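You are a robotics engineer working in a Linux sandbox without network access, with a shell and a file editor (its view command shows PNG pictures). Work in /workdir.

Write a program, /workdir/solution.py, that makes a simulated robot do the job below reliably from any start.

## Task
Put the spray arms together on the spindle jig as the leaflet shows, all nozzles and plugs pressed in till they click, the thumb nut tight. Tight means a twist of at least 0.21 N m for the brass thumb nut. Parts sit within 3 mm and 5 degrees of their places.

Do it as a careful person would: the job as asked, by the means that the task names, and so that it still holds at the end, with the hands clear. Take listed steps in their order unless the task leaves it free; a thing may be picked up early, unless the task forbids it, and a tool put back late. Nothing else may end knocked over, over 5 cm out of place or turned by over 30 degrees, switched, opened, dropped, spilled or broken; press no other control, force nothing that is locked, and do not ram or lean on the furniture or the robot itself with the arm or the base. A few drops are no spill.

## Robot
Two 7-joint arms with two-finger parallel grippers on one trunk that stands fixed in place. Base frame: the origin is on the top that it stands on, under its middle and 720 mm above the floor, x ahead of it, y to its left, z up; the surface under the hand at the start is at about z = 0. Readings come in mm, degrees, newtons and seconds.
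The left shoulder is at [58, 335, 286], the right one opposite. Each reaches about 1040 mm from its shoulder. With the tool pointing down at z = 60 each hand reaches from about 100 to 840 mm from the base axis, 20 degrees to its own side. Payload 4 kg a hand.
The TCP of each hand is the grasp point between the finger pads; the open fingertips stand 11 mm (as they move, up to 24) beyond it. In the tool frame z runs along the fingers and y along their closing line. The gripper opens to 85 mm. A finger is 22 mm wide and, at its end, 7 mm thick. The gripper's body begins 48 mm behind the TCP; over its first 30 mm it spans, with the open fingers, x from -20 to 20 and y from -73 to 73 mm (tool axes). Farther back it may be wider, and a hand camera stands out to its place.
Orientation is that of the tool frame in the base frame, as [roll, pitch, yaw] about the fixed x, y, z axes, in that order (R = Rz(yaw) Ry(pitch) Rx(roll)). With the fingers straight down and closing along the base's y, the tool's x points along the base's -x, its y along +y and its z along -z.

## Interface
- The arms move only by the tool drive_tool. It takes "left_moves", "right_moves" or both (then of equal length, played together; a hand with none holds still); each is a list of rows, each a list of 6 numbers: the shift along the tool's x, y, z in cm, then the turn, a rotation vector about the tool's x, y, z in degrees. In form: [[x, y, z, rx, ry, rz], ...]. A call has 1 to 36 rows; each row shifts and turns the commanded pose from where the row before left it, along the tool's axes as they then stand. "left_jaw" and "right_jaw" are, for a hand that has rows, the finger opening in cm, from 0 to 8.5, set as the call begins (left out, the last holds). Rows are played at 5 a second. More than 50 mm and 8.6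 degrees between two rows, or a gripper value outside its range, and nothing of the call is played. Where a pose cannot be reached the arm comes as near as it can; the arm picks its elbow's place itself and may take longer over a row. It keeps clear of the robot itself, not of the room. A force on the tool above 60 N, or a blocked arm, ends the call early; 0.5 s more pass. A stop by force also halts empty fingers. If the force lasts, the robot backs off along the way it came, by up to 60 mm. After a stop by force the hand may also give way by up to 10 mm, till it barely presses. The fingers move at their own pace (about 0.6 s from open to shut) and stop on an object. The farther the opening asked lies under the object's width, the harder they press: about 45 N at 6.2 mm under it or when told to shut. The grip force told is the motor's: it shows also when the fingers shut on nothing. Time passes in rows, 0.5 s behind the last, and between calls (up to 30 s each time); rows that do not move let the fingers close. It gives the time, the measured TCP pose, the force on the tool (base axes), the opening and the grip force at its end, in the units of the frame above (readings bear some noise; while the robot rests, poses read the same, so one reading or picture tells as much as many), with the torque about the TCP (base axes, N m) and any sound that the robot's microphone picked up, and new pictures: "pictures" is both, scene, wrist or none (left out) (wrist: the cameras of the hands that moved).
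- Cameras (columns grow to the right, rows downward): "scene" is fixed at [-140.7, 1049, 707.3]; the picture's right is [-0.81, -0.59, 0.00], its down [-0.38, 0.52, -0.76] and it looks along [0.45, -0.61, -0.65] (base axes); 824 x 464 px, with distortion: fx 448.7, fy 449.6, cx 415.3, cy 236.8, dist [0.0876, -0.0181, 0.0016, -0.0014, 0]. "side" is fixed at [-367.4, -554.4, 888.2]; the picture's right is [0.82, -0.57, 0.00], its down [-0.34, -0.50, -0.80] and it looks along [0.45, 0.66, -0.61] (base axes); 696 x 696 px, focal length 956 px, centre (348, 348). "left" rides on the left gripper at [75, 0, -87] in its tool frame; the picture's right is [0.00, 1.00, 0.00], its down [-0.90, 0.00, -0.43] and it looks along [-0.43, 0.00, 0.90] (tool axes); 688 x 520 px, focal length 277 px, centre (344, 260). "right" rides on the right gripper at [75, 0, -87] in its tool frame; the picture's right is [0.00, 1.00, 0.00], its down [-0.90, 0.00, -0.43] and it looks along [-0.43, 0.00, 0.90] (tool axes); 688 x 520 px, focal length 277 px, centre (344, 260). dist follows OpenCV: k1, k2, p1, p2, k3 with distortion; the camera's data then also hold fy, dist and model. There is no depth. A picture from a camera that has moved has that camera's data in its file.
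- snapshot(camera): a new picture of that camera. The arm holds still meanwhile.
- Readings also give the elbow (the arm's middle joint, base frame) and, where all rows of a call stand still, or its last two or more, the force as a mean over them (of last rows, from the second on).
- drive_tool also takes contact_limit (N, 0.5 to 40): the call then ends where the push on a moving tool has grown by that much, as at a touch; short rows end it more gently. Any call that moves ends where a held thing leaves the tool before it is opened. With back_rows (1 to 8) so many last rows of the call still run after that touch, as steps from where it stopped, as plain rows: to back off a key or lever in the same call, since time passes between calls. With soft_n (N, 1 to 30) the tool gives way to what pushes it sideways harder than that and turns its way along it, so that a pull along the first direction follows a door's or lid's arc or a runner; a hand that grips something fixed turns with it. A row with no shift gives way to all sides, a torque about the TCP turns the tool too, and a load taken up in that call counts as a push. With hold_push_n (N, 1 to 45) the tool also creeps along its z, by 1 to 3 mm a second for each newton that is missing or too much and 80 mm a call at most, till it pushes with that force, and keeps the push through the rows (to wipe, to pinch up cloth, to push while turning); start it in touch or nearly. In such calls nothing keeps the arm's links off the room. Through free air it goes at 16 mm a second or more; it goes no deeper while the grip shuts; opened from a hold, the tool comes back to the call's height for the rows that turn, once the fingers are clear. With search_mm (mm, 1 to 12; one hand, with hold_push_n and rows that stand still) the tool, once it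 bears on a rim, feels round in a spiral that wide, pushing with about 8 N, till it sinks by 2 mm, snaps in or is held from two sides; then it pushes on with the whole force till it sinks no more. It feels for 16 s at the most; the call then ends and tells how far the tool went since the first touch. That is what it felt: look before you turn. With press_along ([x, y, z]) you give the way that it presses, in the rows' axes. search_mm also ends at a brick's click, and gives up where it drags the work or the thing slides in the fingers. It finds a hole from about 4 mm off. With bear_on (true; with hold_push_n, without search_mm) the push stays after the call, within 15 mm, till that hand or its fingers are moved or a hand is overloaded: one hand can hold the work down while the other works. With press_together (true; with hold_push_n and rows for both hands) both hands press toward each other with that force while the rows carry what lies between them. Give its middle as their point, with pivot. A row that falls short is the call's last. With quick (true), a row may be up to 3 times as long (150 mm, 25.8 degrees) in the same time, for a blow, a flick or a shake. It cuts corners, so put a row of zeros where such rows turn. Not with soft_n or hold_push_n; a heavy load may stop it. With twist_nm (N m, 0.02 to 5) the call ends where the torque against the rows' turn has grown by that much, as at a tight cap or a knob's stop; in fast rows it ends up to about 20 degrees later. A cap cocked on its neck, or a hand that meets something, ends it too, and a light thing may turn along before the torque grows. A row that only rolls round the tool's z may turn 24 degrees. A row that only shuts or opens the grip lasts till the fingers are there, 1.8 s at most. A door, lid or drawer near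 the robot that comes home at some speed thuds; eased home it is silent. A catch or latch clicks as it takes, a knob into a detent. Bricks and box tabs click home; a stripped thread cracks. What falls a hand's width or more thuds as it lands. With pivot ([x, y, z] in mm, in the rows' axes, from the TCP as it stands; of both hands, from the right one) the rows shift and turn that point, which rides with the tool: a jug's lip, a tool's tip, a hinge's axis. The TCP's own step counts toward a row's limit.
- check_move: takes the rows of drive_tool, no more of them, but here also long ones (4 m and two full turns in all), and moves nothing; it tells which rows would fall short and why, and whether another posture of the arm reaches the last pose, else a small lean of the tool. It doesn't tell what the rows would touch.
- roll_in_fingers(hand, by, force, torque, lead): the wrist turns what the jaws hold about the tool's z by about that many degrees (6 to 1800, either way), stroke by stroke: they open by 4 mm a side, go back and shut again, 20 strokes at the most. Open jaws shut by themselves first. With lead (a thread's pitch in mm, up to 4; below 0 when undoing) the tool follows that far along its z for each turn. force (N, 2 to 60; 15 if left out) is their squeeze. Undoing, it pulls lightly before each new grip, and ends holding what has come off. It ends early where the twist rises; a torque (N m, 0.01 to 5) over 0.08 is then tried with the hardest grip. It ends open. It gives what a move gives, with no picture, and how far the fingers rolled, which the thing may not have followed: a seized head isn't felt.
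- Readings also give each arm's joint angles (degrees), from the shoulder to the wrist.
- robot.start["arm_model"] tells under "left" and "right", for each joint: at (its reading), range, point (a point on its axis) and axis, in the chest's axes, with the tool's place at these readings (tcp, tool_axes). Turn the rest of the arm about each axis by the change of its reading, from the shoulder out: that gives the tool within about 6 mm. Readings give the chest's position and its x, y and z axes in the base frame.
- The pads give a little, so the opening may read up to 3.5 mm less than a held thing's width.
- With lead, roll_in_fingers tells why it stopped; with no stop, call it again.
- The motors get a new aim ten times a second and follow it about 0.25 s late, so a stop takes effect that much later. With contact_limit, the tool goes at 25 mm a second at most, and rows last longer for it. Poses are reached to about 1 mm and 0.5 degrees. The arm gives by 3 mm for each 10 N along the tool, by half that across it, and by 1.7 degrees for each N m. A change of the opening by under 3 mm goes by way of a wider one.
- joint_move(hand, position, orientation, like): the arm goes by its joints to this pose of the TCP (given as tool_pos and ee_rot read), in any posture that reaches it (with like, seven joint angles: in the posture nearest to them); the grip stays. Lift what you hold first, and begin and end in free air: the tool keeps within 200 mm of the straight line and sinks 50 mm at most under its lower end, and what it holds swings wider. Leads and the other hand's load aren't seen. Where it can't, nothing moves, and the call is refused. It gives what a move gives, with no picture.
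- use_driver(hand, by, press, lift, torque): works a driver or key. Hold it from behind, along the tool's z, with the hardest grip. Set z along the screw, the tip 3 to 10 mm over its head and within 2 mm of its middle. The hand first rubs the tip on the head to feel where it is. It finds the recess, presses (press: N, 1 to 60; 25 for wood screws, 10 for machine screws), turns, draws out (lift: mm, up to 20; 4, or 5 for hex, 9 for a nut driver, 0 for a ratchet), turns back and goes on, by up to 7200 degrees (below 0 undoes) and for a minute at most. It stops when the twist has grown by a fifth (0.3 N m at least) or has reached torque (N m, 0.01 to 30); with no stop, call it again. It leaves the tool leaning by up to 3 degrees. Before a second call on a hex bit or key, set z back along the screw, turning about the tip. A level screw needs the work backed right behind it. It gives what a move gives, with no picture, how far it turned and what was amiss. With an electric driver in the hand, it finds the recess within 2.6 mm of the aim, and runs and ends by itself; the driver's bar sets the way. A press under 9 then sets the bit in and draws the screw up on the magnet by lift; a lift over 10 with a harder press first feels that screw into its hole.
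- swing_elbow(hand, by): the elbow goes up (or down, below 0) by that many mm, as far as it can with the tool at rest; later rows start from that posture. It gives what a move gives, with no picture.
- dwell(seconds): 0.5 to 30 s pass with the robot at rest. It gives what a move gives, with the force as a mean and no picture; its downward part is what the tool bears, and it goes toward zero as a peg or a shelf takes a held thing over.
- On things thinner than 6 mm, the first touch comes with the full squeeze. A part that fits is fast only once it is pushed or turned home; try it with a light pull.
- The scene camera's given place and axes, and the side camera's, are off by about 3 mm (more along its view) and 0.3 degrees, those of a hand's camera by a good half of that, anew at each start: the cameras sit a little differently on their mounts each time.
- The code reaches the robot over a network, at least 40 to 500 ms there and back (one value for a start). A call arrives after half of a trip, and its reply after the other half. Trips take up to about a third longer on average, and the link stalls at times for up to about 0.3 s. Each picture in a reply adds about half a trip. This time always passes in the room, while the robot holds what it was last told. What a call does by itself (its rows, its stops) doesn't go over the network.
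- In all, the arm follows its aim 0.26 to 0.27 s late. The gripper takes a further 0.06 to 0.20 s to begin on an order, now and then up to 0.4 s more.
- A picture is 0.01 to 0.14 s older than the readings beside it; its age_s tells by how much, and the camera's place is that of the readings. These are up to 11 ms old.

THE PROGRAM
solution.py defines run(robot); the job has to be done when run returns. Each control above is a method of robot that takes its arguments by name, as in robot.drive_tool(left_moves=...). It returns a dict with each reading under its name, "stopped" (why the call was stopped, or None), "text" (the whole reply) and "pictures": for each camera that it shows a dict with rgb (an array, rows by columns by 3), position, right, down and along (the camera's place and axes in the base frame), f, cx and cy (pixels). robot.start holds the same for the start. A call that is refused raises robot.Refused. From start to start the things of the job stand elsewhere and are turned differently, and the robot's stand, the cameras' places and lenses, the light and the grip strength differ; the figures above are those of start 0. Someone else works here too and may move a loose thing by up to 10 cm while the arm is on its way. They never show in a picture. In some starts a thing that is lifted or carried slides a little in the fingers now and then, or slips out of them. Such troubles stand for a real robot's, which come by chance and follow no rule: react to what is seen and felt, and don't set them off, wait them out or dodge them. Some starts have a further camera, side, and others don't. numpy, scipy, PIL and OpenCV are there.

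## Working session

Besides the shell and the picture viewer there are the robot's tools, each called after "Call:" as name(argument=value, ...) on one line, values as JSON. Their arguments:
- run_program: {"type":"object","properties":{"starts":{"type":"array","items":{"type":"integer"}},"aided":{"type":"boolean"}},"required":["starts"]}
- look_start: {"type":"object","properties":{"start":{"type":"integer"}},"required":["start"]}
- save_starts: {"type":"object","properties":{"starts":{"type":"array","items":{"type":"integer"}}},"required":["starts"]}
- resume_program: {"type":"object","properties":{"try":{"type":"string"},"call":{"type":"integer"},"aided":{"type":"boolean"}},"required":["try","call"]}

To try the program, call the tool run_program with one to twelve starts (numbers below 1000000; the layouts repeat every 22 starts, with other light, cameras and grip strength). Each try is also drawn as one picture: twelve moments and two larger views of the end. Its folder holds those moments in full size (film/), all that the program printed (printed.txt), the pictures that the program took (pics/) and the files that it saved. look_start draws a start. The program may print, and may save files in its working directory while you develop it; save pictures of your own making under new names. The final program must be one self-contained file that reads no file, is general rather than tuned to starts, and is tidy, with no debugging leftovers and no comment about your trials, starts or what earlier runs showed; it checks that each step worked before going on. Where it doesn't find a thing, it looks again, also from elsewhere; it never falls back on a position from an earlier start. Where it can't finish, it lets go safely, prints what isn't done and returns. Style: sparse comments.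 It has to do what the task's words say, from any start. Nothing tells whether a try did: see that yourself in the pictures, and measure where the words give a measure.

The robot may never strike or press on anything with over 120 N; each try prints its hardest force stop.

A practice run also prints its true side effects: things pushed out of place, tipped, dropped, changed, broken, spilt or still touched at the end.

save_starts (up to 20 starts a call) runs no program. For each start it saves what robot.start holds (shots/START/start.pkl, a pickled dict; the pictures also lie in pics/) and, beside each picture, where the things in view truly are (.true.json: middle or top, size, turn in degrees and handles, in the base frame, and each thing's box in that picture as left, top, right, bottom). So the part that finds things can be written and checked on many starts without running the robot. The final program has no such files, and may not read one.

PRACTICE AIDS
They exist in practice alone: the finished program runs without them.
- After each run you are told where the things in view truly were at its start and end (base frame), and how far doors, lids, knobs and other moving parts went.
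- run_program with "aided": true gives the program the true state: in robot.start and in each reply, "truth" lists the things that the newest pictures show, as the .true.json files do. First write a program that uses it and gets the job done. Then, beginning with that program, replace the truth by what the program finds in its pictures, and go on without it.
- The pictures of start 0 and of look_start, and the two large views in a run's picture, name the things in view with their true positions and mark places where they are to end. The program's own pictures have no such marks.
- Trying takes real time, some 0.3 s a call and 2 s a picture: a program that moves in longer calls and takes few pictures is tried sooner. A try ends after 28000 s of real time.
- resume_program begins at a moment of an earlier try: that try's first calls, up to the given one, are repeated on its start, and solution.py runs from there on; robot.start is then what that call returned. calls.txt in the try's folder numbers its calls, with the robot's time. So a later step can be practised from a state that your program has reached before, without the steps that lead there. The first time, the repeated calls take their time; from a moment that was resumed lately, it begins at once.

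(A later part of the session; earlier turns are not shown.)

```bash
cd /workdir; cat src/a_base.py src/b_parts.py src/c_vision.py
```

```text
"""Assemble the spray arm set on its spindle jig, in the leaflet's order (mm, degrees, N)."""
import itertools
from contextlib import suppress
from dataclasses import dataclass
from operator import itemgetter

import cv2
import numpy as np
from scipy import ndimage
from scipy.spatial.transform import Rotation

UP = np.array([0.0, 0.0, 1.0])
first = itemgetter(0)


def turn(vector):
    return Rotation.from_rotvec(vector, degrees=True).as_matrix()


def turn_of(matrix):
    return Rotation.from_matrix(matrix).as_rotvec(degrees=True)


def about_z(angle):
    c, s = np.cos(np.radians(angle)), np.sin(np.radians(angle))
    return np.array([[c, -s, 0], [s, c, 0], [0, 0, 1]])


def about_y(angle):
    c, s = np.cos(np.radians(angle)), np.sin(np.radians(angle))
    return np.array([[c, 0, s], [0, 1, 0], [-s, 0, c]])


def tool_axes(yaw, tilt=0.0):
    """Fingers down; the camera looks toward yaw, and a tilt above 0 leans the fingers that way."""
    return about_z(yaw) @ about_y(-tilt) @ np.diag([-1.0, 1.0, -1.0])


def heading(vector):
    return np.degrees(np.arctan2(vector[1], vector[0]))


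def wrap(angle, period=360):
    return (angle + period / 2) % period - period / 2


def norm(vector):
    return np.linalg.norm(vector, axis=-1)


def at_height(point, z):
    return np.array([point[0], point[1], z], float)


def circle(radius, z, centre=(0, 0), count=32):
    a = np.arange(count) * 2 * np.pi / count
    return np.c_[centre[0] + radius * np.cos(a), centre[1] + radius * np.sin(a), np.full(count, z)]


def box(xs, ys, zs):
    return np.array(list(itertools.product(xs, ys, zs)), float)


def frame(point, axes=np.eye(3)):
    return np.block([[axes, np.reshape(point, (3, 1))], [np.zeros(3), 1]])


def placed(where, points):
    return points @ where[:3, :3].T + where[:3, 3]


# ---------------------------------------------------------------- the things on the table

@dataclass(eq=False)
class Kind:
    """A shape on its base: convex solids from the bottom up, and closed lines on its top and underside."""
    name: str
    colour: str
    width: float
    height: float
    solids: list
    lines: list
    stem: float = 0
    underside: tuple = ()
    length: float = 0
    edge: tuple = ()


@dataclass(eq=False)
class Thing:
    kind: Kind
    where: np.ndarray

    @property
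    def middle(self):
        return placed(self.where, UP * self.kind.height / 2)

    @property
    def stance(self):
        """1 upright, 0 lying, -1 on its head."""
        return round(self.where[2, 2])


@dataclass(eq=False)
class Load(Thing):
    """A part in the tool frame, and its width between the pads."""
    width: float


def peg(name, colour, stem_width, stem, width, height, nozzle):
    r, s = width / 2, stem_width / 2
    shank = np.r_[circle(s - 0.7, 0), circle(s, 0.7), circle(s, stem)]
    if nozzle:
        head = np.r_[circle(r, stem), circle(r, height - 4), circle(r - 2.7, height)]
        lines = [circle(0.28 * r, height)]
    else:
        head = np.r_[circle(r, stem), circle(r, height - 0.8), circle(r - 0.7, height)]
        lines = []
    return Kind(name, colour, width, height, [shank, head], lines, stem)


def ring(name, colour, width, height):
    body = np.r_[circle(width / 2, 0), circle(width / 2, height)]
    return Kind(name, colour, width, height, [body], [circle(6.5, height)], underside=(circle(6.5, 0),))


def thumb_nut():
    hub, body = np.r_[circle(10, 0), circle(10, 6)], np.r_[circle(15.6, 6), circle(15.6, 17.2), circle(14.8, 18)]
    return Kind("thumb nut", "brass", 32, 18, [hub, body], [circle(5.4, 18)], 6, (circle(10, 0), circle(5.4, 0)))


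def slab(name, colour, edge, height, holes):
    """A flat thing, mirrored about both axes; edge gives the corners of one quarter."""
    half = np.r_[np.array(edge) * [-1, 1], edge[::-1]]
    outline = np.c_[np.r_[half, -half], np.full(2 * len(half), height)]
    lines = [outline] + [circle(bore / 2, height, (x, y)) for x, y, bore in holes]
    underside = tuple(line * [1, 1, 0] for line in lines[:2])
    return Kind(name, colour, 2 * edge[-1][1], height, [], lines, 0, underside, 2 * edge[0][0], edge)


def both_ways(spans):
    return [sign * span for span in spans for sign in (-1, 1)]


def jig_solids():
    solids = [circle(1, PLATE_TOP, count=96) * np.r_[PLATE, 1], circle(16.5, COLLAR_TOP),
              np.r_[circle(6, COLLAR_TOP), circle(6, 96)]]
    for angle, (span, half, top) in CRADLES.items():
        sides = (span - 6, span + 6)
        pieces = [box(sides, (-half, half), (PLATE_TOP, top - 9))]
        pieces += [np.r_[box(sides, (s * half, s * (half - 5)), (top - 9, top - 6)),
                         box(sides, (s * half, s * (half - 1.5)), (top,))] for s in (-1, 1)]
        solids += [piece @ about_z(angle).T for piece in pieces]
    return solids


PLATE = np.array([135.1, 157.5])
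PLATE_TOP, COLLAR_TOP, SPINDLE_TOP, THREAD_PITCH, TRAY_TOP = 10, 20, 120, 1.5, 13
CRADLES = {90: (124, 20.4, 41), 270: (124, 20.4, 41), 0: (103, 16.7, 87), 180: (103, 16.7, 87)}
WASH_JETS, WASH_ENDS = both_ways((50, 79, 108)), both_ways((140,))
RINSE_JETS, RINSE_ENDS = both_ways((52, 85)), both_ways((120,))

JIG = Kind("spindle jig", "any", 315, PLATE_TOP, jig_solids(), [], length=270)
BUSH = ring("bearing bush", "white", 32, 12)
SLEEVE = ring("spacer sleeve", "black", 24, 28)
THRUST_RING = ring("thrust ring", "orange", 28, 9)
NUT = thumb_nut()
WASH_NOZZLE = peg("wash nozzle", "blue", 9, 9, 16, 24, True)
LARGE_PLUG = peg("large end plug", "black", 12, 9, 21, 24, False)
RINSE_NOZZLE = peg("rinse nozzle", "yellow", 7, 8, 14, 23, True)
SMALL_PLUG = peg("small end plug", "red", 10, 8, 18, 23, False)
WASH_ARM = slab("wash arm", "any", [(156, 11.5), (154, 13.5), (40, 17), (20, 22)], 18,
                [(0, 0, 12.8)] + [(x, 0, 9.4) for x in WASH_JETS] + [(x, 0, 12.4) for x in WASH_ENDS])
RINSE_ARM = slab("rinse arm", "green", [(134, 9), (132, 11), (32, 11), (16, 18)], 15,
                 [(0, 0, 12.8)] + [(x, 0, 7.4) for x in RINSE_JETS] + [(x, 0, 10.4) for x in RINSE_ENDS])
TRAYS = [slab("tray", "white", [(xs[-1] + 23, 48)], TRAY_TOP, [(x, y, 10) for x in xs for y in (-26, 26)])
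         for xs in ((-69, -23, 23, 69), (-46, 0, 46))]
SET = {TRAYS[0]: 1, TRAYS[1]: 1, WASH_ARM: 1, RINSE_ARM: 1, BUSH: 1, SLEEVE: 1, THRUST_RING: 1, NUT: 1,
       WASH_NOZZLE: 6, LARGE_PLUG: 2, RINSE_NOZZLE: 4, SMALL_PLUG: 2}
HOLES = {WASH_NOZZLE: (WASH_ARM, WASH_JETS), LARGE_PLUG: (WASH_ARM, WASH_ENDS),
         RINSE_NOZZLE: (RINSE_ARM, RINSE_JETS), SMALL_PLUG: (RINSE_ARM, RINSE_ENDS)}


# ---------------------------------------------------------------- seeing

ON_TABLE = np.array([6, 6, 1e-3, 1e-3, 1e-3, 15])
MOUNT_PLAY = np.array([2, 2, 2, 0.3, 0.3, 0.3])
GRID = 1.5
HUES = {"red": (0, 11), "orange": (21, 9), "brass": (47, 16), "yellow": (48, 15), "green": (140, 30), "blue": (223, 25)}


def sample(image, uv, method=cv2.INTER_LINEAR):
    uv = uv.astype(np.float32)
    return cv2.remap(image, uv[..., 0], uv[..., 1], method, borderMode=cv2.BORDER_REPLICATE)


class View:
    """A picture of the hand's camera; mount is the shared correction of that camera's place."""

    def __init__(self, picture, gap, mount):
        self.image = cv2.GaussianBlur(np.sqrt(255 * np.float32(picture["rgb"])), (0, 0), 0.6)
        sparse = self.image[::8, ::8].reshape(-1, 3) + 1
        self.image /= np.median(sparse / sparse.mean(1, keepdims=True), 0)
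        axes = Rotation.from_matrix(np.array([picture[key] for key in ("right", "down", "along")]).T).as_matrix()
        self.given, self.mount = frame(picture["position"], axes), mount
        self.focal, self.centre = picture["f"], np.array([picture["cx"], picture["cy"]]) - 0.5
        rows, columns = np.indices(self.image.shape[:2])
        aside, tips = np.abs(columns - self.centre[0]), 279 + 15 * (gap / 85) ** 3
        free = (rows < tips + np.maximum(aside - 2.3 * gap / 2 - 70, 0) * 0.25) | ((aside < 2.2 * gap / 2) & (rows < 428))
        self.sight = np.pad(np.float32(3000 * free[3:, 3:-3]), ((3, 0), (3, 3)))

    @property
    def camera(self):
        return self.given @ frame(self.mount[:3], turn(self.mount[3:]))

    def local(self, points):
        camera = self.camera
        return (points - camera[:3, 3]) @ camera[:3, :3]

    def pixels(self, points):
        local = self.local(points)
        return local[..., :2] / np.maximum(local[..., 2:], 1) * self.focal + self.centre

    def shows(self, points):
        depth = self.local(points)[..., 2]
        whole = np.clip(np.rint(self.pixels(points)), 0, np.array(self.sight.shape[::-1]) - 1).astype(int)
        return (depth > 20) & (depth < self.sight[whole[..., 1], whole[..., 0]])

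    def hide(self, bodies):
        """Leave out what lies behind these convex bodies, each given by its corners."""
        drawn = np.full_like(self.sight, 3000)
        for points in sorted(bodies, key=lambda points: -self.local(points.mean(0))[2]):
            ahead = points[self.local(points)[:, 2] > 15]
            if len(ahead) > 2:
                cv2.fillConvexPoly(drawn, cv2.convexHull(np.int32(self.pixels(ahead))), self.local(ahead.mean(0))[2])
        self.sight = np.minimum(self.sight, drawn)


def contours(view, kind, where, spacing=2.5):
    """Visible points of the kind's edges, with their normals in the picture."""
    points, normals = np.zeros((0, 3)), np.zeros((0, 2))
    eye = placed(np.linalg.inv(where), view.camera[:3, 3])[2]
    lines = kind.lines if eye > kind.height else list(kind.underside) if eye < 0 else []
    for number, corners in enumerate(kind.solids[::1 if eye > kind.stem else -1] + lines):
        corners = placed(where, corners)
        uv = view.pixels(corners)
        solid = number < len(kind.solids)
        if solid:
            order = cv2.convexHull(np.float32(uv), returnPoints=False).ravel()
            corners, uv = corners[order], uv[order]
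        sides = np.roll(uv, -1, 0) - uv
        lengths = np.maximum(norm(sides), 1e-6)
        outward = sides[:, ::-1] * [1, -1] / lengths[:, None]
        if solid:
            seen = ((view.pixels(points)[:, None] - uv) * outward).sum(2).max(1) > 0.7
            points, normals = points[seen], normals[seen]
        ends = np.cumsum(lengths)
        count = int(np.clip(ends[-1] / spacing, 8, 250))
        marks = (np.arange(count) + 0.5) * ends[-1] / count
        k = np.searchsorted(ends, marks)
        share = (1 - (ends[k] - marks) / lengths[k])[:, None]
        points = np.r_[points, corners[k] * (1 - share) + np.roll(corners, -1, 0)[k] * share]
        normals = np.r_[normals, outward[k]]
    seen = view.shows(points)
    return points[seen], normals[seen]


def nearest_edges(view, points, normals, reach):
    """Offset (pixels, along the normal) of the picture's sharp edge near each point, and its weight."""
    steps = np.arange(-reach - 3, reach + 3.01, 0.25)
    profile = sample(view.image, view.pixels(points)[:, None] + steps[:, None] * normals[:, None], cv2.INTER_CUBIC)
    slope = norm(profile[:, 4:] - profile[:, :-4]) / 1.73
    slope, steps = (slope - ndimage.grey_opening(slope, (1, 19)))[:, 8:-8], steps[10:-10]
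    peak = (slope[:, 1:-1] >= slope[:, 2:]) & (slope[:, 1:-1] > slope[:, :-2])
    rating = peak * np.sqrt(slope[:, 1:-1]) * np.exp(-0.5 * (steps[1:-1] / reach) ** 2)
    rows, k = np.arange(len(points)), rating.argmax(1) + 1
    before, top, after = slope[rows, k - 1], slope[rows, k], slope[rows, k + 1]
    offset = steps[k] + 0.125 * np.clip((before - after) / np.minimum(before - 2 * top + after, -1e-3), -1, 1)
    return offset, np.clip(top / 4 - 0.4, 0, 1) * peak[rows, k - 1]


def fit(views, kind, where, play=ON_TABLE, axes=np.eye(3), reaches=(4, 3, 2, 1.5), calibrate=False):
    """Lay the kind's edges on those of the pictures. It may shift and turn by about play, in these axes."""
    prior = 1 / np.r_[play, MOUNT_PLAY if calibrate else np.full(6, 1e-4)] ** 2
    total = np.zeros(12)
    for reach in reaches:
        middle = placed(where, UP * kind.height / 2)
        slopes, offsets, weights = [np.zeros((0, 12))], [[]], [[]]
        for view in views:
            points, normals = contours(view, kind, where)
            if len(points):
                offset, weight = nearest_edges(view, points, normals, reach)
                local = view.local(points)
                pull = np.c_[normals, -(normals * local[:, :2]).sum(1) / local[:, 2]] * view.focal / local[:, 2:]
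                world = pull @ view.camera[:3, :3].T
                slopes.append(np.c_[world @ axes, np.radians(np.cross(points - middle, world)) @ axes,
                                    -pull, -np.radians(np.cross(local, pull))])
                offsets.append(offset)
                weights.append(weight)
        slopes, offsets, weights = (np.concatenate(column) for column in (slopes, offsets, weights))
        step = np.zeros(12)
        for scale in reach * np.array([1, 0.6, 0.4, 0.3, 0.25]):
            weighted = slopes.T * weights / (1 + ((offsets - slopes @ step) / scale) ** 2)
            step = np.linalg.solve(weighted @ slopes + np.diag(prior), weighted @ offsets - prior * total)
        total += step
        where = frame(middle + axes @ step[:3], turn(axes @ step[3:6])) @ frame(-middle) @ where
        if calibrate:
            views[0].mount += step[6:]
    return where


def agreement(view, kind, where):
    """The share of the kind's edges that the picture bears out."""
    points, normals = contours(view, kind, where)
    if not len(points):
        return 0
    offset, weight = nearest_edges(view, points, normals, 1.5)
    bloom = np.clip(np.median(offset), -0.5, 0.2)
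    return np.mean(weight * np.exp(-0.5 * ((offset - bloom) / 0.7) ** 2))


def outline(kind, where):
    return placed(where, kind.solids[-1] if kind.solids else kind.lines[0])


def showing(views, kind, where):
    """The nearest views that show the thing."""
    views = [view for view in views if view.shows(outline(kind, where)).mean() > 0.65]
    return sorted(views, key=lambda view: norm(view.camera[:3, 3] - where[:3, 3]))[:4]


def colour_fits(view, kind, where):
    uv = view.pixels(outline(kind, where))
    rings = (np.concatenate([uv.mean(0) + share * (uv - uv.mean(0)) for share in shares])
             for shares in ((0.55, 0.7, 0.85), (1.3, 1.5)))
    on, beside = (np.median(sample(view.image, spots[None])[0], 0) ** 2 / 255 + 1 for spots in rings)
    saturation = np.ptp(on) / on.max()
    if kind.colour in HUES:
        hue, spread = HUES[kind.colour]
        glare = kind is NUT and on.min() > 200 and on.mean() > 1.1 * beside.mean()
        return glare or saturation > 0.25 and abs(wrap(heading((2 * on[0] - on[1] - on[2], 1.73 * (on[1] - on[2]))) - hue)) < spread
    dark = on.mean() < max(0.68 * beside.mean(), 40)
    return kind.colour == "any" or saturation < 0.25 and dark == (kind.colour == "black")


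def has_colour(views, kind, where):
    return bool(views) and np.mean([colour_fits(view, kind, where) for view in views]) >= 0.5


def likeness(views, kind, where):
    if not has_colour(views, kind, where):
        return 0
    return np.mean([agreement(view, kind, where) for view in views])


def edge_field(views, z, xs, ys):
    """Seen from above at height z: the edges' directions (doubled, as a complex number), averaged over the views."""
    points = np.stack(np.meshgrid(xs, ys, [z], indexing="ij"), -1)[:, :, 0]
    field, weights = 0j, 1e-9
    for view in views:
        flat = sample(view.image, view.pixels(points))
        slope = (cv2.Sobel(flat, cv2.CV_32F, 0, 1) + 1j * cv2.Sobel(flat, cv2.CV_32F, 1, 0)) / 8
        weight = view.shows(points) * (300 / norm(points - view.camera[:3, 3])) ** 3
        field = field + weight * (slope ** 2).sum(2) / ((np.abs(slope) ** 2).sum(2) + 3 * 3 ** 2)
        weights = weights + weight
    return field / (weights + 0.05)


def top_lines(kind):
    if kind.length:
        return kind.lines or kind.solids[:1]
    head = kind.solids[-1]
    rim = circle(kind.width / 2, head[norm(head[:, :2]) > kind.width / 2 - 1.5, 2].max())
    return [rim] + ([] if kind in HOLES else kind.lines)


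def strokes(lines, spacing):
    """The middles and the spans of short pieces of these closed lines."""
    points, sides = [], []
    for line in lines:
        for a, b in zip(line, np.roll(line, -1, 0)):
            pieces = int(norm(b - a) / spacing) + 1
            points += list(a + (np.arange(pieces)[:, None] + 0.5) / pieces * (b - a))
            sides += [(b - a) / pieces] * pieces
    return np.array(points), np.array(sides)


def proposals(views, kind, low, high, count, yaws=(0,), least=0.15):
    """The places between the corners low and high where the kind's top face shows best."""
    lines = top_lines(kind)
    radius = int(norm(lines[0][:, :2]).max() / GRID) + 2
    xs, ys = (np.arange(a - radius * GRID, b + radius * GRID, GRID) for a, b in zip(low, high))
    field = edge_field(views, lines[0][0, 2], xs, ys)
    field = np.float32(np.dstack([field.real, field.imag]))
    (points, sides), scores = strokes(lines, GRID), []
    for yaw in yaws:
        along = (sides @ about_z(yaw).T) @ [1, 1j, 0]
        cells = np.rint(points @ about_z(yaw).T / GRID)[:, :2].astype(int) + radius
        stamp = np.zeros((2 * radius + 1,) * 2, complex)
        np.add.at(stamp, tuple(cells.T), -along ** 2 / np.abs(along) / np.abs(along).sum())
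        scores.append(cv2.matchTemplate(field, np.float32(np.dstack([stamp.real, stamp.imag])), cv2.TM_CCORR))
    best, which = np.max(scores, 0), np.argmax(scores, 0)
    peaks = np.argwhere((best == ndimage.maximum_filter(best, 9)) & (best > least))
    peaks = peaks[np.argsort(-best[tuple(peaks.T)])[:count]]
    return [frame((xs[i + radius], ys[j + radius], 0), about_z(yaws[which[i, j]])) for i, j in peaks]


def edge_distances(view):
    """For twelve directions: how far each pixel is from a sharp edge that runs that way."""
    dx, dy = (cv2.Sobel(view.image, cv2.CV_32F, k, 1 - k) for k in (1, 0))
    edges = cv2.Canny(np.int16(dx), np.int16(dy), 14, 24, L2gradient=True) > 0
    runs = np.angle(-((dx + 1j * dy) ** 2).sum(2), deg=True) / 2
    return np.array([cv2.distanceTransform(np.uint8(~edges | (np.abs(wrap(runs - 15 * k, 180)) > 16)), cv2.DIST_L2, 3)
                     for k in range(12)])


def tumbled_proposals(views, kind, low, high):
    """Where a flat thing may lie at any height and lean: poses drawn by lot, the best of them refined in rounds."""
    chance, fields = np.random.default_rng(0), [edge_distances(view) for view in views]
    points, sides = strokes([kind.lines[0]] + [line[::8] for line in kind.lines[1:]], 16)
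    ends = np.stack([points, points + sides / 4]) - kind.height * UP

    def rate(poses, tolerance):
        axes = Rotation.from_euler("ZYX", poses[:, 3:], degrees=True).as_matrix()
        spots, total = poses[:, None, None, :3] + ends @ axes[:, None].transpose(0, 1, 3, 2), 0
        for view, field in zip(views, fields):
            uv = view.pixels(spots)
            k = np.rint(heading((uv[:, 1] - uv[:, 0]).T).T / 15).astype(int) % 12
            column, row = np.clip(np.rint(uv[:, 0]).astype(int), 0, np.array(field.shape[:0:-1]) - 1).transpose(2, 0, 1)
            along, across = (np.maximum(1 - field[j, row, column] / tolerance, 0) for j in (k, k - 6))
            total += np.where(view.shows(spots[:, 0]), along - 0.5 * across, 0.15).mean(1)
        return total

    least, most = np.array([[*low, kind.height - 2, -10, -30, -40], [*high, 110, 190, 30, 40]])
    poses = chance.triangular(least, [*(low + high) / 2, kind.height, 90, 0, 0], most, (60000, 6))
    poses[:, 3] = chance.uniform(0, 180, len(poses))
    for tolerance, kept in ((16, 1500), (11, 600), (8, 250), (6, 100), (4, 50), (3, 30), (2.5, 20), (2, 12)):
        poses = poses[np.argsort(-np.concatenate([rate(part, tolerance) for part in np.array_split(poses, 20)]))]
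        cells = np.floor(poses[:, :5] / (tolerance * np.array([3, 3, 4, 1, 2])))
        best = poses[np.sort(np.unique(cells, axis=0, return_index=True)[1])[:kept]]
        steps = chance.normal(size=(8000 // kept, kept, 6)) * tolerance * [0.7, 0.7, 1, 0.3, 0.6, 1.5]
        poses = np.vstack([best, *(best + steps * chance.uniform(0, 1.5, (len(steps), kept, 1)))]).clip(least, most)
    return [frame(pose[:3], Rotation.from_euler("ZYX", pose[3:], degrees=True).as_matrix()) @ frame(-kind.height * UP)
            for pose in best]
```

```bash
cd /workdir; cat src/d_plan.py src/e_hand.py
```

```text
# ---------------------------------------------------------------- reach and clearance

UPPER_ARM, FOREARM, HAND_LENGTH = 420.8, 314.3, 309.5
SHOULDER = {"left": np.array([60.0, 330.0, 286.0]), "right": np.array([60.0, -330.0, 286.0])}
JOINT_LOW = np.array([-165, -2, -1, 16, -150, 12, -155])
JOINT_HIGH = np.array([165, 110, 1, 142, 150, 112, 155])
LEAST_LEAN = 12  # with the upper arm more upright than this, a swing lets the elbow wander


def raised(poses, height):
    return poses + [0, 0, height, 0, 0]


def from_column(points):
    return norm(points[..., :2] - SHOULDER["left"][:2])


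def backed(poses, height):
    """Raised, and next to the arm's column also drawn back along the fingers."""
    yaw, tilt = np.radians(poses[..., 3:]).T
    back = -height * np.sin(tilt) * np.clip((140 - from_column(poses)) / 30, 0, 1)
    return raised(poses, height) + np.transpose([back * np.cos(yaw), back * np.sin(yaw)]) @ np.eye(2, 5)


def all_tool_axes(poses):
    """Tool axes for poses given as rows of x, y, z, yaw, tilt."""
    angles = np.c_[poses[:, 3], -poses[:, 4]]
    return Rotation.from_euler("ZY", angles, degrees=True).as_matrix() * [-1, 1, -1]


def postures(side, poses):
    """Elbow-up joint angles (signs of the left arm), elbows and wrists."""
    axes = all_tool_axes(poses)
    wrist = poses[:, :3] - HAND_LENGTH * axes[:, :, 2]
    w = wrist - SHOULDER[side]
    cosine = (norm(w) ** 2 - UPPER_ARM ** 2 - FOREARM ** 2) / (2 * UPPER_ARM * FOREARM)
    bend = np.arccos(np.clip(cosine, -1, 1))
    swing = np.arctan2(w[:, 1], w[:, 0])
    lean = np.arctan2(norm(w[:, :2]), w[:, 2]) - np.arctan2(FOREARM * np.sin(bend), UPPER_ARM + FOREARM * np.cos(bend))
    forearm = Rotation.from_euler("ZY", np.c_[swing, lean + bend]).as_matrix()
    m = forearm.transpose(0, 2, 1) @ axes * [-1, -1, 1]
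    joints = np.degrees(np.c_[-swing, lean, 0 * lean, bend, np.arctan2(m[:, 1, 2], m[:, 0, 2]),
                              np.arccos(np.clip(m[:, 2, 2], -1, 1)), np.arctan2(m[:, 2, 1], -m[:, 2, 0])])
    upper = np.c_[np.sin(lean) * np.cos(swing), np.sin(lean) * np.sin(swing), np.cos(lean)]
    return joints, SHOULDER[side] + UPPER_ARM * upper, wrist


def joint_room(joints):
    return np.minimum(joints - JOINT_LOW, JOINT_HIGH - joints)[:, [0, 1, 3, 4, 5, 6]].min(1)


def finger_reach(gap):
    """How far the fingertips stand beyond the TCP."""
    return np.sqrt(57.1 ** 2 - (gap / 2 - 4.9) ** 2) - 32.8


def hand_balls(gap):
    """Balls (x, y, z, radius) that cover the hand, in the tool frame."""
    g, tip = gap / 2, finger_reach(gap)
    balls = [(0, 0, z, r) for z, r in ((-125, 50), (-165, 48), (-210, 50), (-260, 54))]
    balls += [(82, 0, -97, 27), (55, 0, -112, 17), (-44, 0, -92, 24), (-44, 0, -110, 24)]
    balls += [(58, y, -151, 32) for y in (-28, 0, 28)]
    balls += [(x, y, z, 12) for x in (-8, 8) for y in (-12, 0, 12) for z in (-60, -76, -92)]
    balls += [(x, 0, -50, 2) for x in (-17, 17)]
    for s in (-1, 1):
        balls += [(x, s * y, tip - z, 0) for x in (-11, 0, 11) for y in (g, g + 8.5) for z in (0, 8, 17, 27)]
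        knuckle, link, elbow = np.array([(g + 13, tip - 42), (g + 24, tip - 50), (52 + 0.25 * g, -66 - 0.4 * g)])
        for t, x in itertools.product((0, 0.3, 0.65, 1), (-7, 7)):
            y, z = knuckle + t * (elbow - knuckle)
            balls.append((x, s * y, z, 11 + 3 * t))
        balls += [(0, s * y, z, 12) for y, z in np.linspace(link, elbow, 4)[:3]] + [(0, s * 35, -85, 22)]
    return np.array(balls, float)


def block(centre, half, axes=np.eye(3), rounding=0.0):
    return np.r_[centre, half, axes.ravel(), rounding]


def post(place, radius, low, high):
    return block(at_height(place, (low + high) / 2), (radius, radius, (high - low) / 2), rounding=radius)


def rod(a, b, radius):
    along = (b - a) / norm(b - a)
    axes = Rotation.align_vectors([along], [UP])[0].as_matrix()
    return block((a + b) / 2, (radius, radius, norm(b - a) / 2 + 0.6 * radius), axes, radius)


def block_top(b):
    return b[2] + np.abs(b[12:15]) @ b[3:6]


def distances(points, blocks):
    """Signed distance from each point to the nearest of the blocks."""
    nearest = np.full(points.shape[:-1], 500.0)
    low, high = points.reshape(-1, 3).min(0), points.reshape(-1, 3).max(0)
    for b in blocks:
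        if norm(b[:3] - np.clip(b[:3], low, high)) - norm(b[3:6]) > 100:
            continue
        q = np.abs((points - b[:3]) @ b[6:15].reshape(3, 3)) - b[3:6]
        qx, qy, qz = q[..., 0] + b[15], q[..., 1] + b[15], q[..., 2]
        flat = np.hypot(np.maximum(qx, 0), np.maximum(qy, 0)) + np.minimum(np.maximum(qx, qy), 0) - b[15]
        d = np.hypot(np.maximum(flat, 0), np.maximum(qz, 0)) + np.minimum(np.maximum(flat, qz), 0)
        nearest = np.minimum(nearest, d)
    return nearest


# The arms' columns, the zone that the arm keeps free round the left one, and the camera pole.
ROBOT_FIXTURES = [
    post(SHOULDER["left"], 50, 0, 340), post(SHOULDER["right"], 52, 0, 340),
    post((63.6, 335), 50, 17, 115), post((63.6, 335), 53, 25, 115), post((63.6, 335), 55.5, 34, 115),
    post((0, 0), 54, 0, 62), post((0, 0), 34, 0, 90), block((-20, 0, 96), (99, 31, 13), rounding=8),
    post((-90, 0), 40, 70, 124), rod(np.array([-5.0, 0, 110]), np.array([-260.0, 0, 800]), 24),
]


def clearance(side, poses, balls, blocks):
    """Least distance of the hand, its load and the arm from the blocks, for each pose."""
    points = poses[:, None, :3] + balls[:, :3] @ all_tool_axes(poses).transpose(0, 2, 1)
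    hand = (distances(points, blocks) - balls[:, 3]).min(1)
    _, elbow, wrist = postures(side, poses)
    links = np.stack([wrist + t * (elbow - wrist) for t in (0, 0.25, 0.5, 0.75, 1)]
                     + [(2 * elbow + SHOULDER[side]) / 3], 1)
    tall = [b for b in blocks if block_top(b) > 150]
    return np.minimum(hand, distances(links, tall).min(1) - 65)


def to_polar(side, pose):
    """Bearing and radius about the shoulder, height, yaw clear of the last joint's stop, tilt."""
    offset = pose[:3] - SHOULDER[side]
    bearing = heading(offset)
    twist = postures(side, pose[None])[0][0, 6]
    return np.array([bearing, norm(offset[:2]), pose[2], wrap(pose[3] - bearing + 180 + twist) - twist, pose[4]])


def from_polar(side, rows):
    bearing = np.radians(rows[:, 0])
    x, y = SHOULDER[side][:2, None] + rows[:, 1] * [np.cos(bearing), np.sin(bearing)]
    return np.c_[x, y, rows[:, 2], rows[:, 0] + rows[:, 3] + 180, rows[:, 4]]


def polar_path(side, corners, pace=1.0):
    """Poses along the corners, spaced to fit the rows of one drive."""
    legs = [np.linspace(a, b, 25)[1:] for a, b in zip(corners, corners[1:])]
    fine = from_polar(side, np.vstack([corners[0]] + legs))
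    steps = np.diff(fine, axis=0) / pace
    run = np.r_[0, np.cumsum(np.maximum(norm(steps[:, :3]) / 44, norm(steps[:, 3:]) / 7.8) + 1e-9)]
    marks = np.linspace(0, run[-1], max(2, int(np.ceil(run[-1])) + 1))
    return np.array([np.interp(marks, run, column) for column in fine.T]).T


def plain_ways(side, a, b):
    """Ways round the shoulder, straight or by a higher and wider arc, the shortest first."""
    def via(row, other, height, radius, share):
        corner = row + share * (other - row)
        corner[1:3] = radius or row[1], max(row[2], height)
        return corner

    options = [[a, b]]
    for choice in itertools.product((110, 150, 190, 240, 320), (None, 420, 320), (0, 0.2)):
        early, late = via(a, b, *choice), via(b, a, *choice)
        options += [[a, early, late, b], [a, early, b], [a, late, b]]
    return sorted((polar_path(side, corners) for corners in options), key=len)


def winding_way(side, a, b, spare, least):
    """Grow a tree of clear legs from each end till the two meet, then leave out the needless corners."""
    scale, chance = np.array([4, 1, 1, 1.5, 3]), np.random.default_rng(0)

    def advance(row, aim):
        leg = np.linspace(row, aim, int(norm((aim - row) * scale) / 12) + 2)
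        clear = int(np.cumprod(spare(from_polar(side, leg[1:])) > least).sum())
        return aim if clear == len(leg) - 1 else leg[int(0.7 * clear)]

    def grow(tree, aim):
        branch = tree[norm((np.array([branch[-1] for branch in tree]) - aim) * scale).argmin()]
        tree.append(branch + [advance(branch[-1], aim)])
        return tree[-1][-1]

    trees = [[[a]], [[b]]]
    for number in range(1000):
        own, other = trees[number % 2], trees[1 - number % 2]
        aim = own[chance.integers(len(own))][-1] + chance.normal((0, 15, 20, 0, 0), chance.choice((20, 60, 150))) / scale
        tip = grow(own, aim)
        if grow(other, tip) is tip:
            corners, kept = trees[0][-1] + trees[1][-1][::-1], [a]
            while corners:
                k = next((k for k in range(len(corners) - 1, 0, -1) if advance(kept[-1], corners[k]) is corners[k]), 0)
                kept, corners = kept + [corners[k]], corners[k + 1:]
            return np.vstack([from_polar(side, a[None])] + [polar_path(side, leg, 0.45)[1:] for leg in zip(kept, kept[1:])])
    return None


def find_path(side, start, goal, balls, blocks):
    """A clear way between two poses, or None. Near its ends it may be as tight as they are."""
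    ends = np.array([start, goal])
    end_clear, end_joints = clearance(side, ends, balls, blocks) - 1, postures(side, ends)[0]
    end_room = min(joint_room(end_joints).min() - 1.5, 0)

    def spare(poses):
        joints = postures(side, poses)[0]
        lean = (end_joints[:, 1] + 0.3 * np.abs(joints[:, :1] - end_joints[:, 0])).min(1).clip(max=LEAST_LEAN) - 4
        smooth = np.abs(np.diff(joints, axis=0, prepend=joints[:1])).max(1) < 20
        wanted = np.minimum(14, (end_clear + 0.1 * norm(poses[:, None, :3] - ends[:, :3])).min(1))
        least = np.minimum(wanted / 2, wanted)
        share = (clearance(side, poses, balls, blocks) - least) / np.maximum(least, 1)
        return np.where((joint_room(joints) >= end_room) & (joints[:, 1] > lean) & smooth, share, -1)

    a, b = to_polar(side, start), to_polar(side, goal)
    best, most = None, 0.4
    for number, path in enumerate(plain_ways(side, a, b)):
        margin = spare(ndimage.zoom(path, (2 - 1 / len(path), 1), order=1)).min()
        if margin > most:
            best, most = path, margin
        if most > 1 - number / 200:
            break
    for least in (0.8, 0):
        if best is None:
            best = winding_way(side, a, b, spare, least)
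    return best


def thing_blocks(thing):
    kind, axes = thing.kind, thing.where[:3, :3]
    if kind.length:
        return [block(thing.middle, (a[0], b[1], kind.height / 2), axes) for a, b in zip(kind.edge, kind.edge[1:] or kind.edge)]
    return [block(thing.middle, (kind.width / 2, kind.width / 2, kind.height / 2), axes, kind.width / 2)]


def thing_balls(thing):
    kind = thing.kind
    xs = np.linspace(-1, 1, 21) * (kind.length / 2 - 10) if kind.length else [0]
    centres = placed(thing.where, box(xs, (0,), (kind.height / 2,)))
    return np.c_[centres, np.full(len(centres), 16)]


def bench_blocks(jig):
    """The jig and what is built round it: table, leaflet stand, wall, rack and utensil board."""
    def fixed(xs, ys, zs, rounding=0.0):
        low, high = np.array([xs, ys, zs], float).T
        return block(placed(jig, (low + high) / 2), (high - low) / 2, jig[:3, :3], rounding)

    blocks = [fixed((-2000, 2000), (-2000, 2000), (-200, 0)), fixed((-135, 135), (-157, 157), (0, PLATE_TOP), 125),
              fixed((-6, 6), (-6, 6), (0, SPINDLE_TOP), 6), fixed((-17, 17), (-17, 17), (0, COLLAR_TOP), 17),
              fixed((360, 500), (-2000, 2000), (0, 50)), fixed((378, 900), (-2000, 2000), (0, 2000)),
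              fixed((-160, 500), (570, 1200), (0, 2000)), fixed((-158, 192), (-900, -422), (0, 22)),
              fixed((-140, 175), (-900, -450), (0, 60)), fixed((250, 360), (-212, 212), (0, 150)),
              block(placed(jig, np.array([272.0, 0, 112])), (40, 213, 157), jig[:3, :3] @ about_y(29.4))]
    for angle, (span, half, top) in CRADLES.items():
        axes = jig[:3, :3] @ about_z(angle)
        blocks.append(block(jig[:3, 3] + axes @ [span, 0, (top + 1) / 2], (6, half, (top + 1) / 2), axes))
    return blocks


def screens(jig):
    """The tall bodies that hide parts of the table, in convex pieces."""
    heights = np.linspace(0, 1, 16)
    leaflet = [placed(jig, box((160 + 150 * t, 358), (-213, 0, 213), (268 * t,))) for t in heights]
    column = [circle(48, 345 * t, SHOULDER["left"]) for t in heights]
    pole = [circle(24, 100 + 500 * t, (-190 * t, 0)) for t in heights]
    pieces = [np.r_[a, b] for layers in (leaflet, column, pole) for a, b in zip(layers, layers[1:])]
    pieces += [placed(jig, solid) for solid in JIG.solids[2:]]
    return pieces + [np.r_[circle(51, 0), circle(51, 50)], box((-125, 76), (-29, 29), (86, 108))]


# ---------------------------------------------------------------- moving a hand

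STILL = [0.0] * 6


class Trouble(Exception):
    """A step did not work out."""


class Dropped(Trouble):
    """The part has left the fingers."""


class Hand:
    def __init__(self, robot, side):
        self.robot, self.side = robot, side
        self.mount, self.sounds, self.load = np.zeros(6), "", None
        self.read(robot.start)

    def read(self, reply):
        self.point = np.array(reply[f"{self.side}_tool_pos"], float)
        self.axes = Rotation.from_euler("xyz", reply[f"{self.side}_ee_rot"], degrees=True).as_matrix()
        self.force = np.array(reply[f"{self.side}_ft_force"], float)
        self.elbow = np.array(reply[f"{self.side}_elbow"], float)
        self.joints = np.array(reply[f"{self.side}_joint angles"], float)
        self.gap, self.stopped = reply[f"{self.side}_finger_gap"], reply.get("stopped")
        self.sounds += str(reply.get("heard", ""))
        yaw = heading(self.axes[:, 1]) - 90
        fingers = about_z(-yaw) @ self.axes[:, 2]
        self.pose = np.r_[self.point, yaw, np.degrees(np.arctan2(fingers[0], -fingers[2]))]

    @property
    def where(self):
        return frame(self.point, self.axes)

    def call(self, control, **options):
        try:
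            reply = getattr(self.robot, control)(**options)
        except self.robot.Refused as refusal:
            raise Trouble(f"the robot refused a move ({refusal})") from refusal
        self.read(reply)
        log_reply(self, control, options, reply)  #DBG
        if self.load and self.gap < self.load.width - 4:
            raise Dropped(f"the {self.load.kind.name} slipped out of the fingers")
        return reply

    def drive(self, rows, gap=None, **options):
        if gap is not None:
            options[f"{self.side}_jaw"] = float(gap) / 10
        return self.call("drive_tool", **{f"{self.side}_moves": rows}, **options)

    def follow(self, poses, **options):
        points, axes = np.r_[[self.point], poses[:, :3]], np.r_[[self.axes], all_tool_axes(poses)]
        rows = [np.r_[axes[k].T @ (points[k + 1] - points[k]) / 10, turn_of(axes[k].T @ axes[k + 1])].tolist()
                for k in range(len(poses))]
        for start in range(0, len(rows), 36):
            self.drive(rows[start:start + 36], **options)
            if self.stopped:
                break

    def move(self, pose, step=25, **options):
        """Straight to the pose, in rows of step mm."""
        change = pose - self.pose
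        change[3] = wrap(change[3])
        count = int(max(norm(change[:3]) / step, norm(change[3:]) / 7)) + 1
        self.follow(self.pose + np.outer(np.arange(1, count + 1) / count, change), **options)

    def close_in(self, pose, tolerance=1.0, **options):
        for _ in range(3):
            self.move(pose, **options)
            if self.stopped or np.abs(pose[:3] - self.point).max() < tolerance:
                break

    def set_gap(self, gap):
        self.drive([STILL] * 2, gap)

    def balls(self, gap=None):
        """The hand and what it holds."""
        balls = hand_balls(max(self.gap, gap or 0))
        return np.r_[balls, thing_balls(self.load)] if self.load else balls

    def blocks(self):
        wrist = self.point - HAND_LENGTH * self.axes[:, 2]
        return [rod(SHOULDER[self.side], self.elbow, 55), rod(self.elbow, wrist, 55),
                rod(wrist, self.point - 40 * self.axes[:, 2], 95)]

    def raise_elbow(self, tolerance, blocks):
        """Bring a stray elbow back over the line from shoulder to wrist, where the planning expects it."""
        (joints,), (elbow,), _ = postures(self.side, self.pose[None])
        if abs(self.joints[2]) > 45 and clearance(self.side, self.pose[None], self.balls(), blocks)[0] > 30:
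            angles = Rotation.from_matrix(self.axes).as_euler("xyz", degrees=True)
            place = {"position": self.point.tolist(), "orientation": angles.tolist()}
            for left in range(int(abs(self.joints[2]) / 30), 0, -1):
                self.call("joint_move", hand=self.side, like=(self.joints + (joints - self.joints) / left).tolist(), **place)
            log('   elbow mended', (self.elbow - elbow).round())  #DBG
        elif abs(self.joints[2]) < 85 and norm(elbow - self.elbow) > tolerance:
            self.call("swing_elbow", hand=self.side, by=float(max(elbow[2] - self.elbow[2], 0) + 20))
            log('   elbow off', (self.elbow - elbow).round())  #DBG

    def travel(self, goal, blocks, gap=None):
        for _ in range(4):
            path = find_path(self.side, self.pose, goal, self.balls(gap), blocks)
            if path is None:
                raise Trouble("there is no clear way for the hand")
            self.follow(path[1:], gap=gap)
            if self.stopped:
                raise Trouble("the hand met something on its way")
            there = norm(goal[:3] - self.point) < 10 and norm(turn_of(tool_axes(*goal[3:]).T @ self.axes)) < 3
            if self.side == "left":
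                self.raise_elbow(90 if there else 30, blocks)
            if there:
                return
        raise Trouble("the hand does not get to its place")

    def look(self):
        log('  look')  #DBG
        reply = self.robot.snapshot(camera=self.side)
        self.truth = reply.get('truth')  #DBG
        return View(reply["pictures"][self.side], self.gap, self.mount)
```

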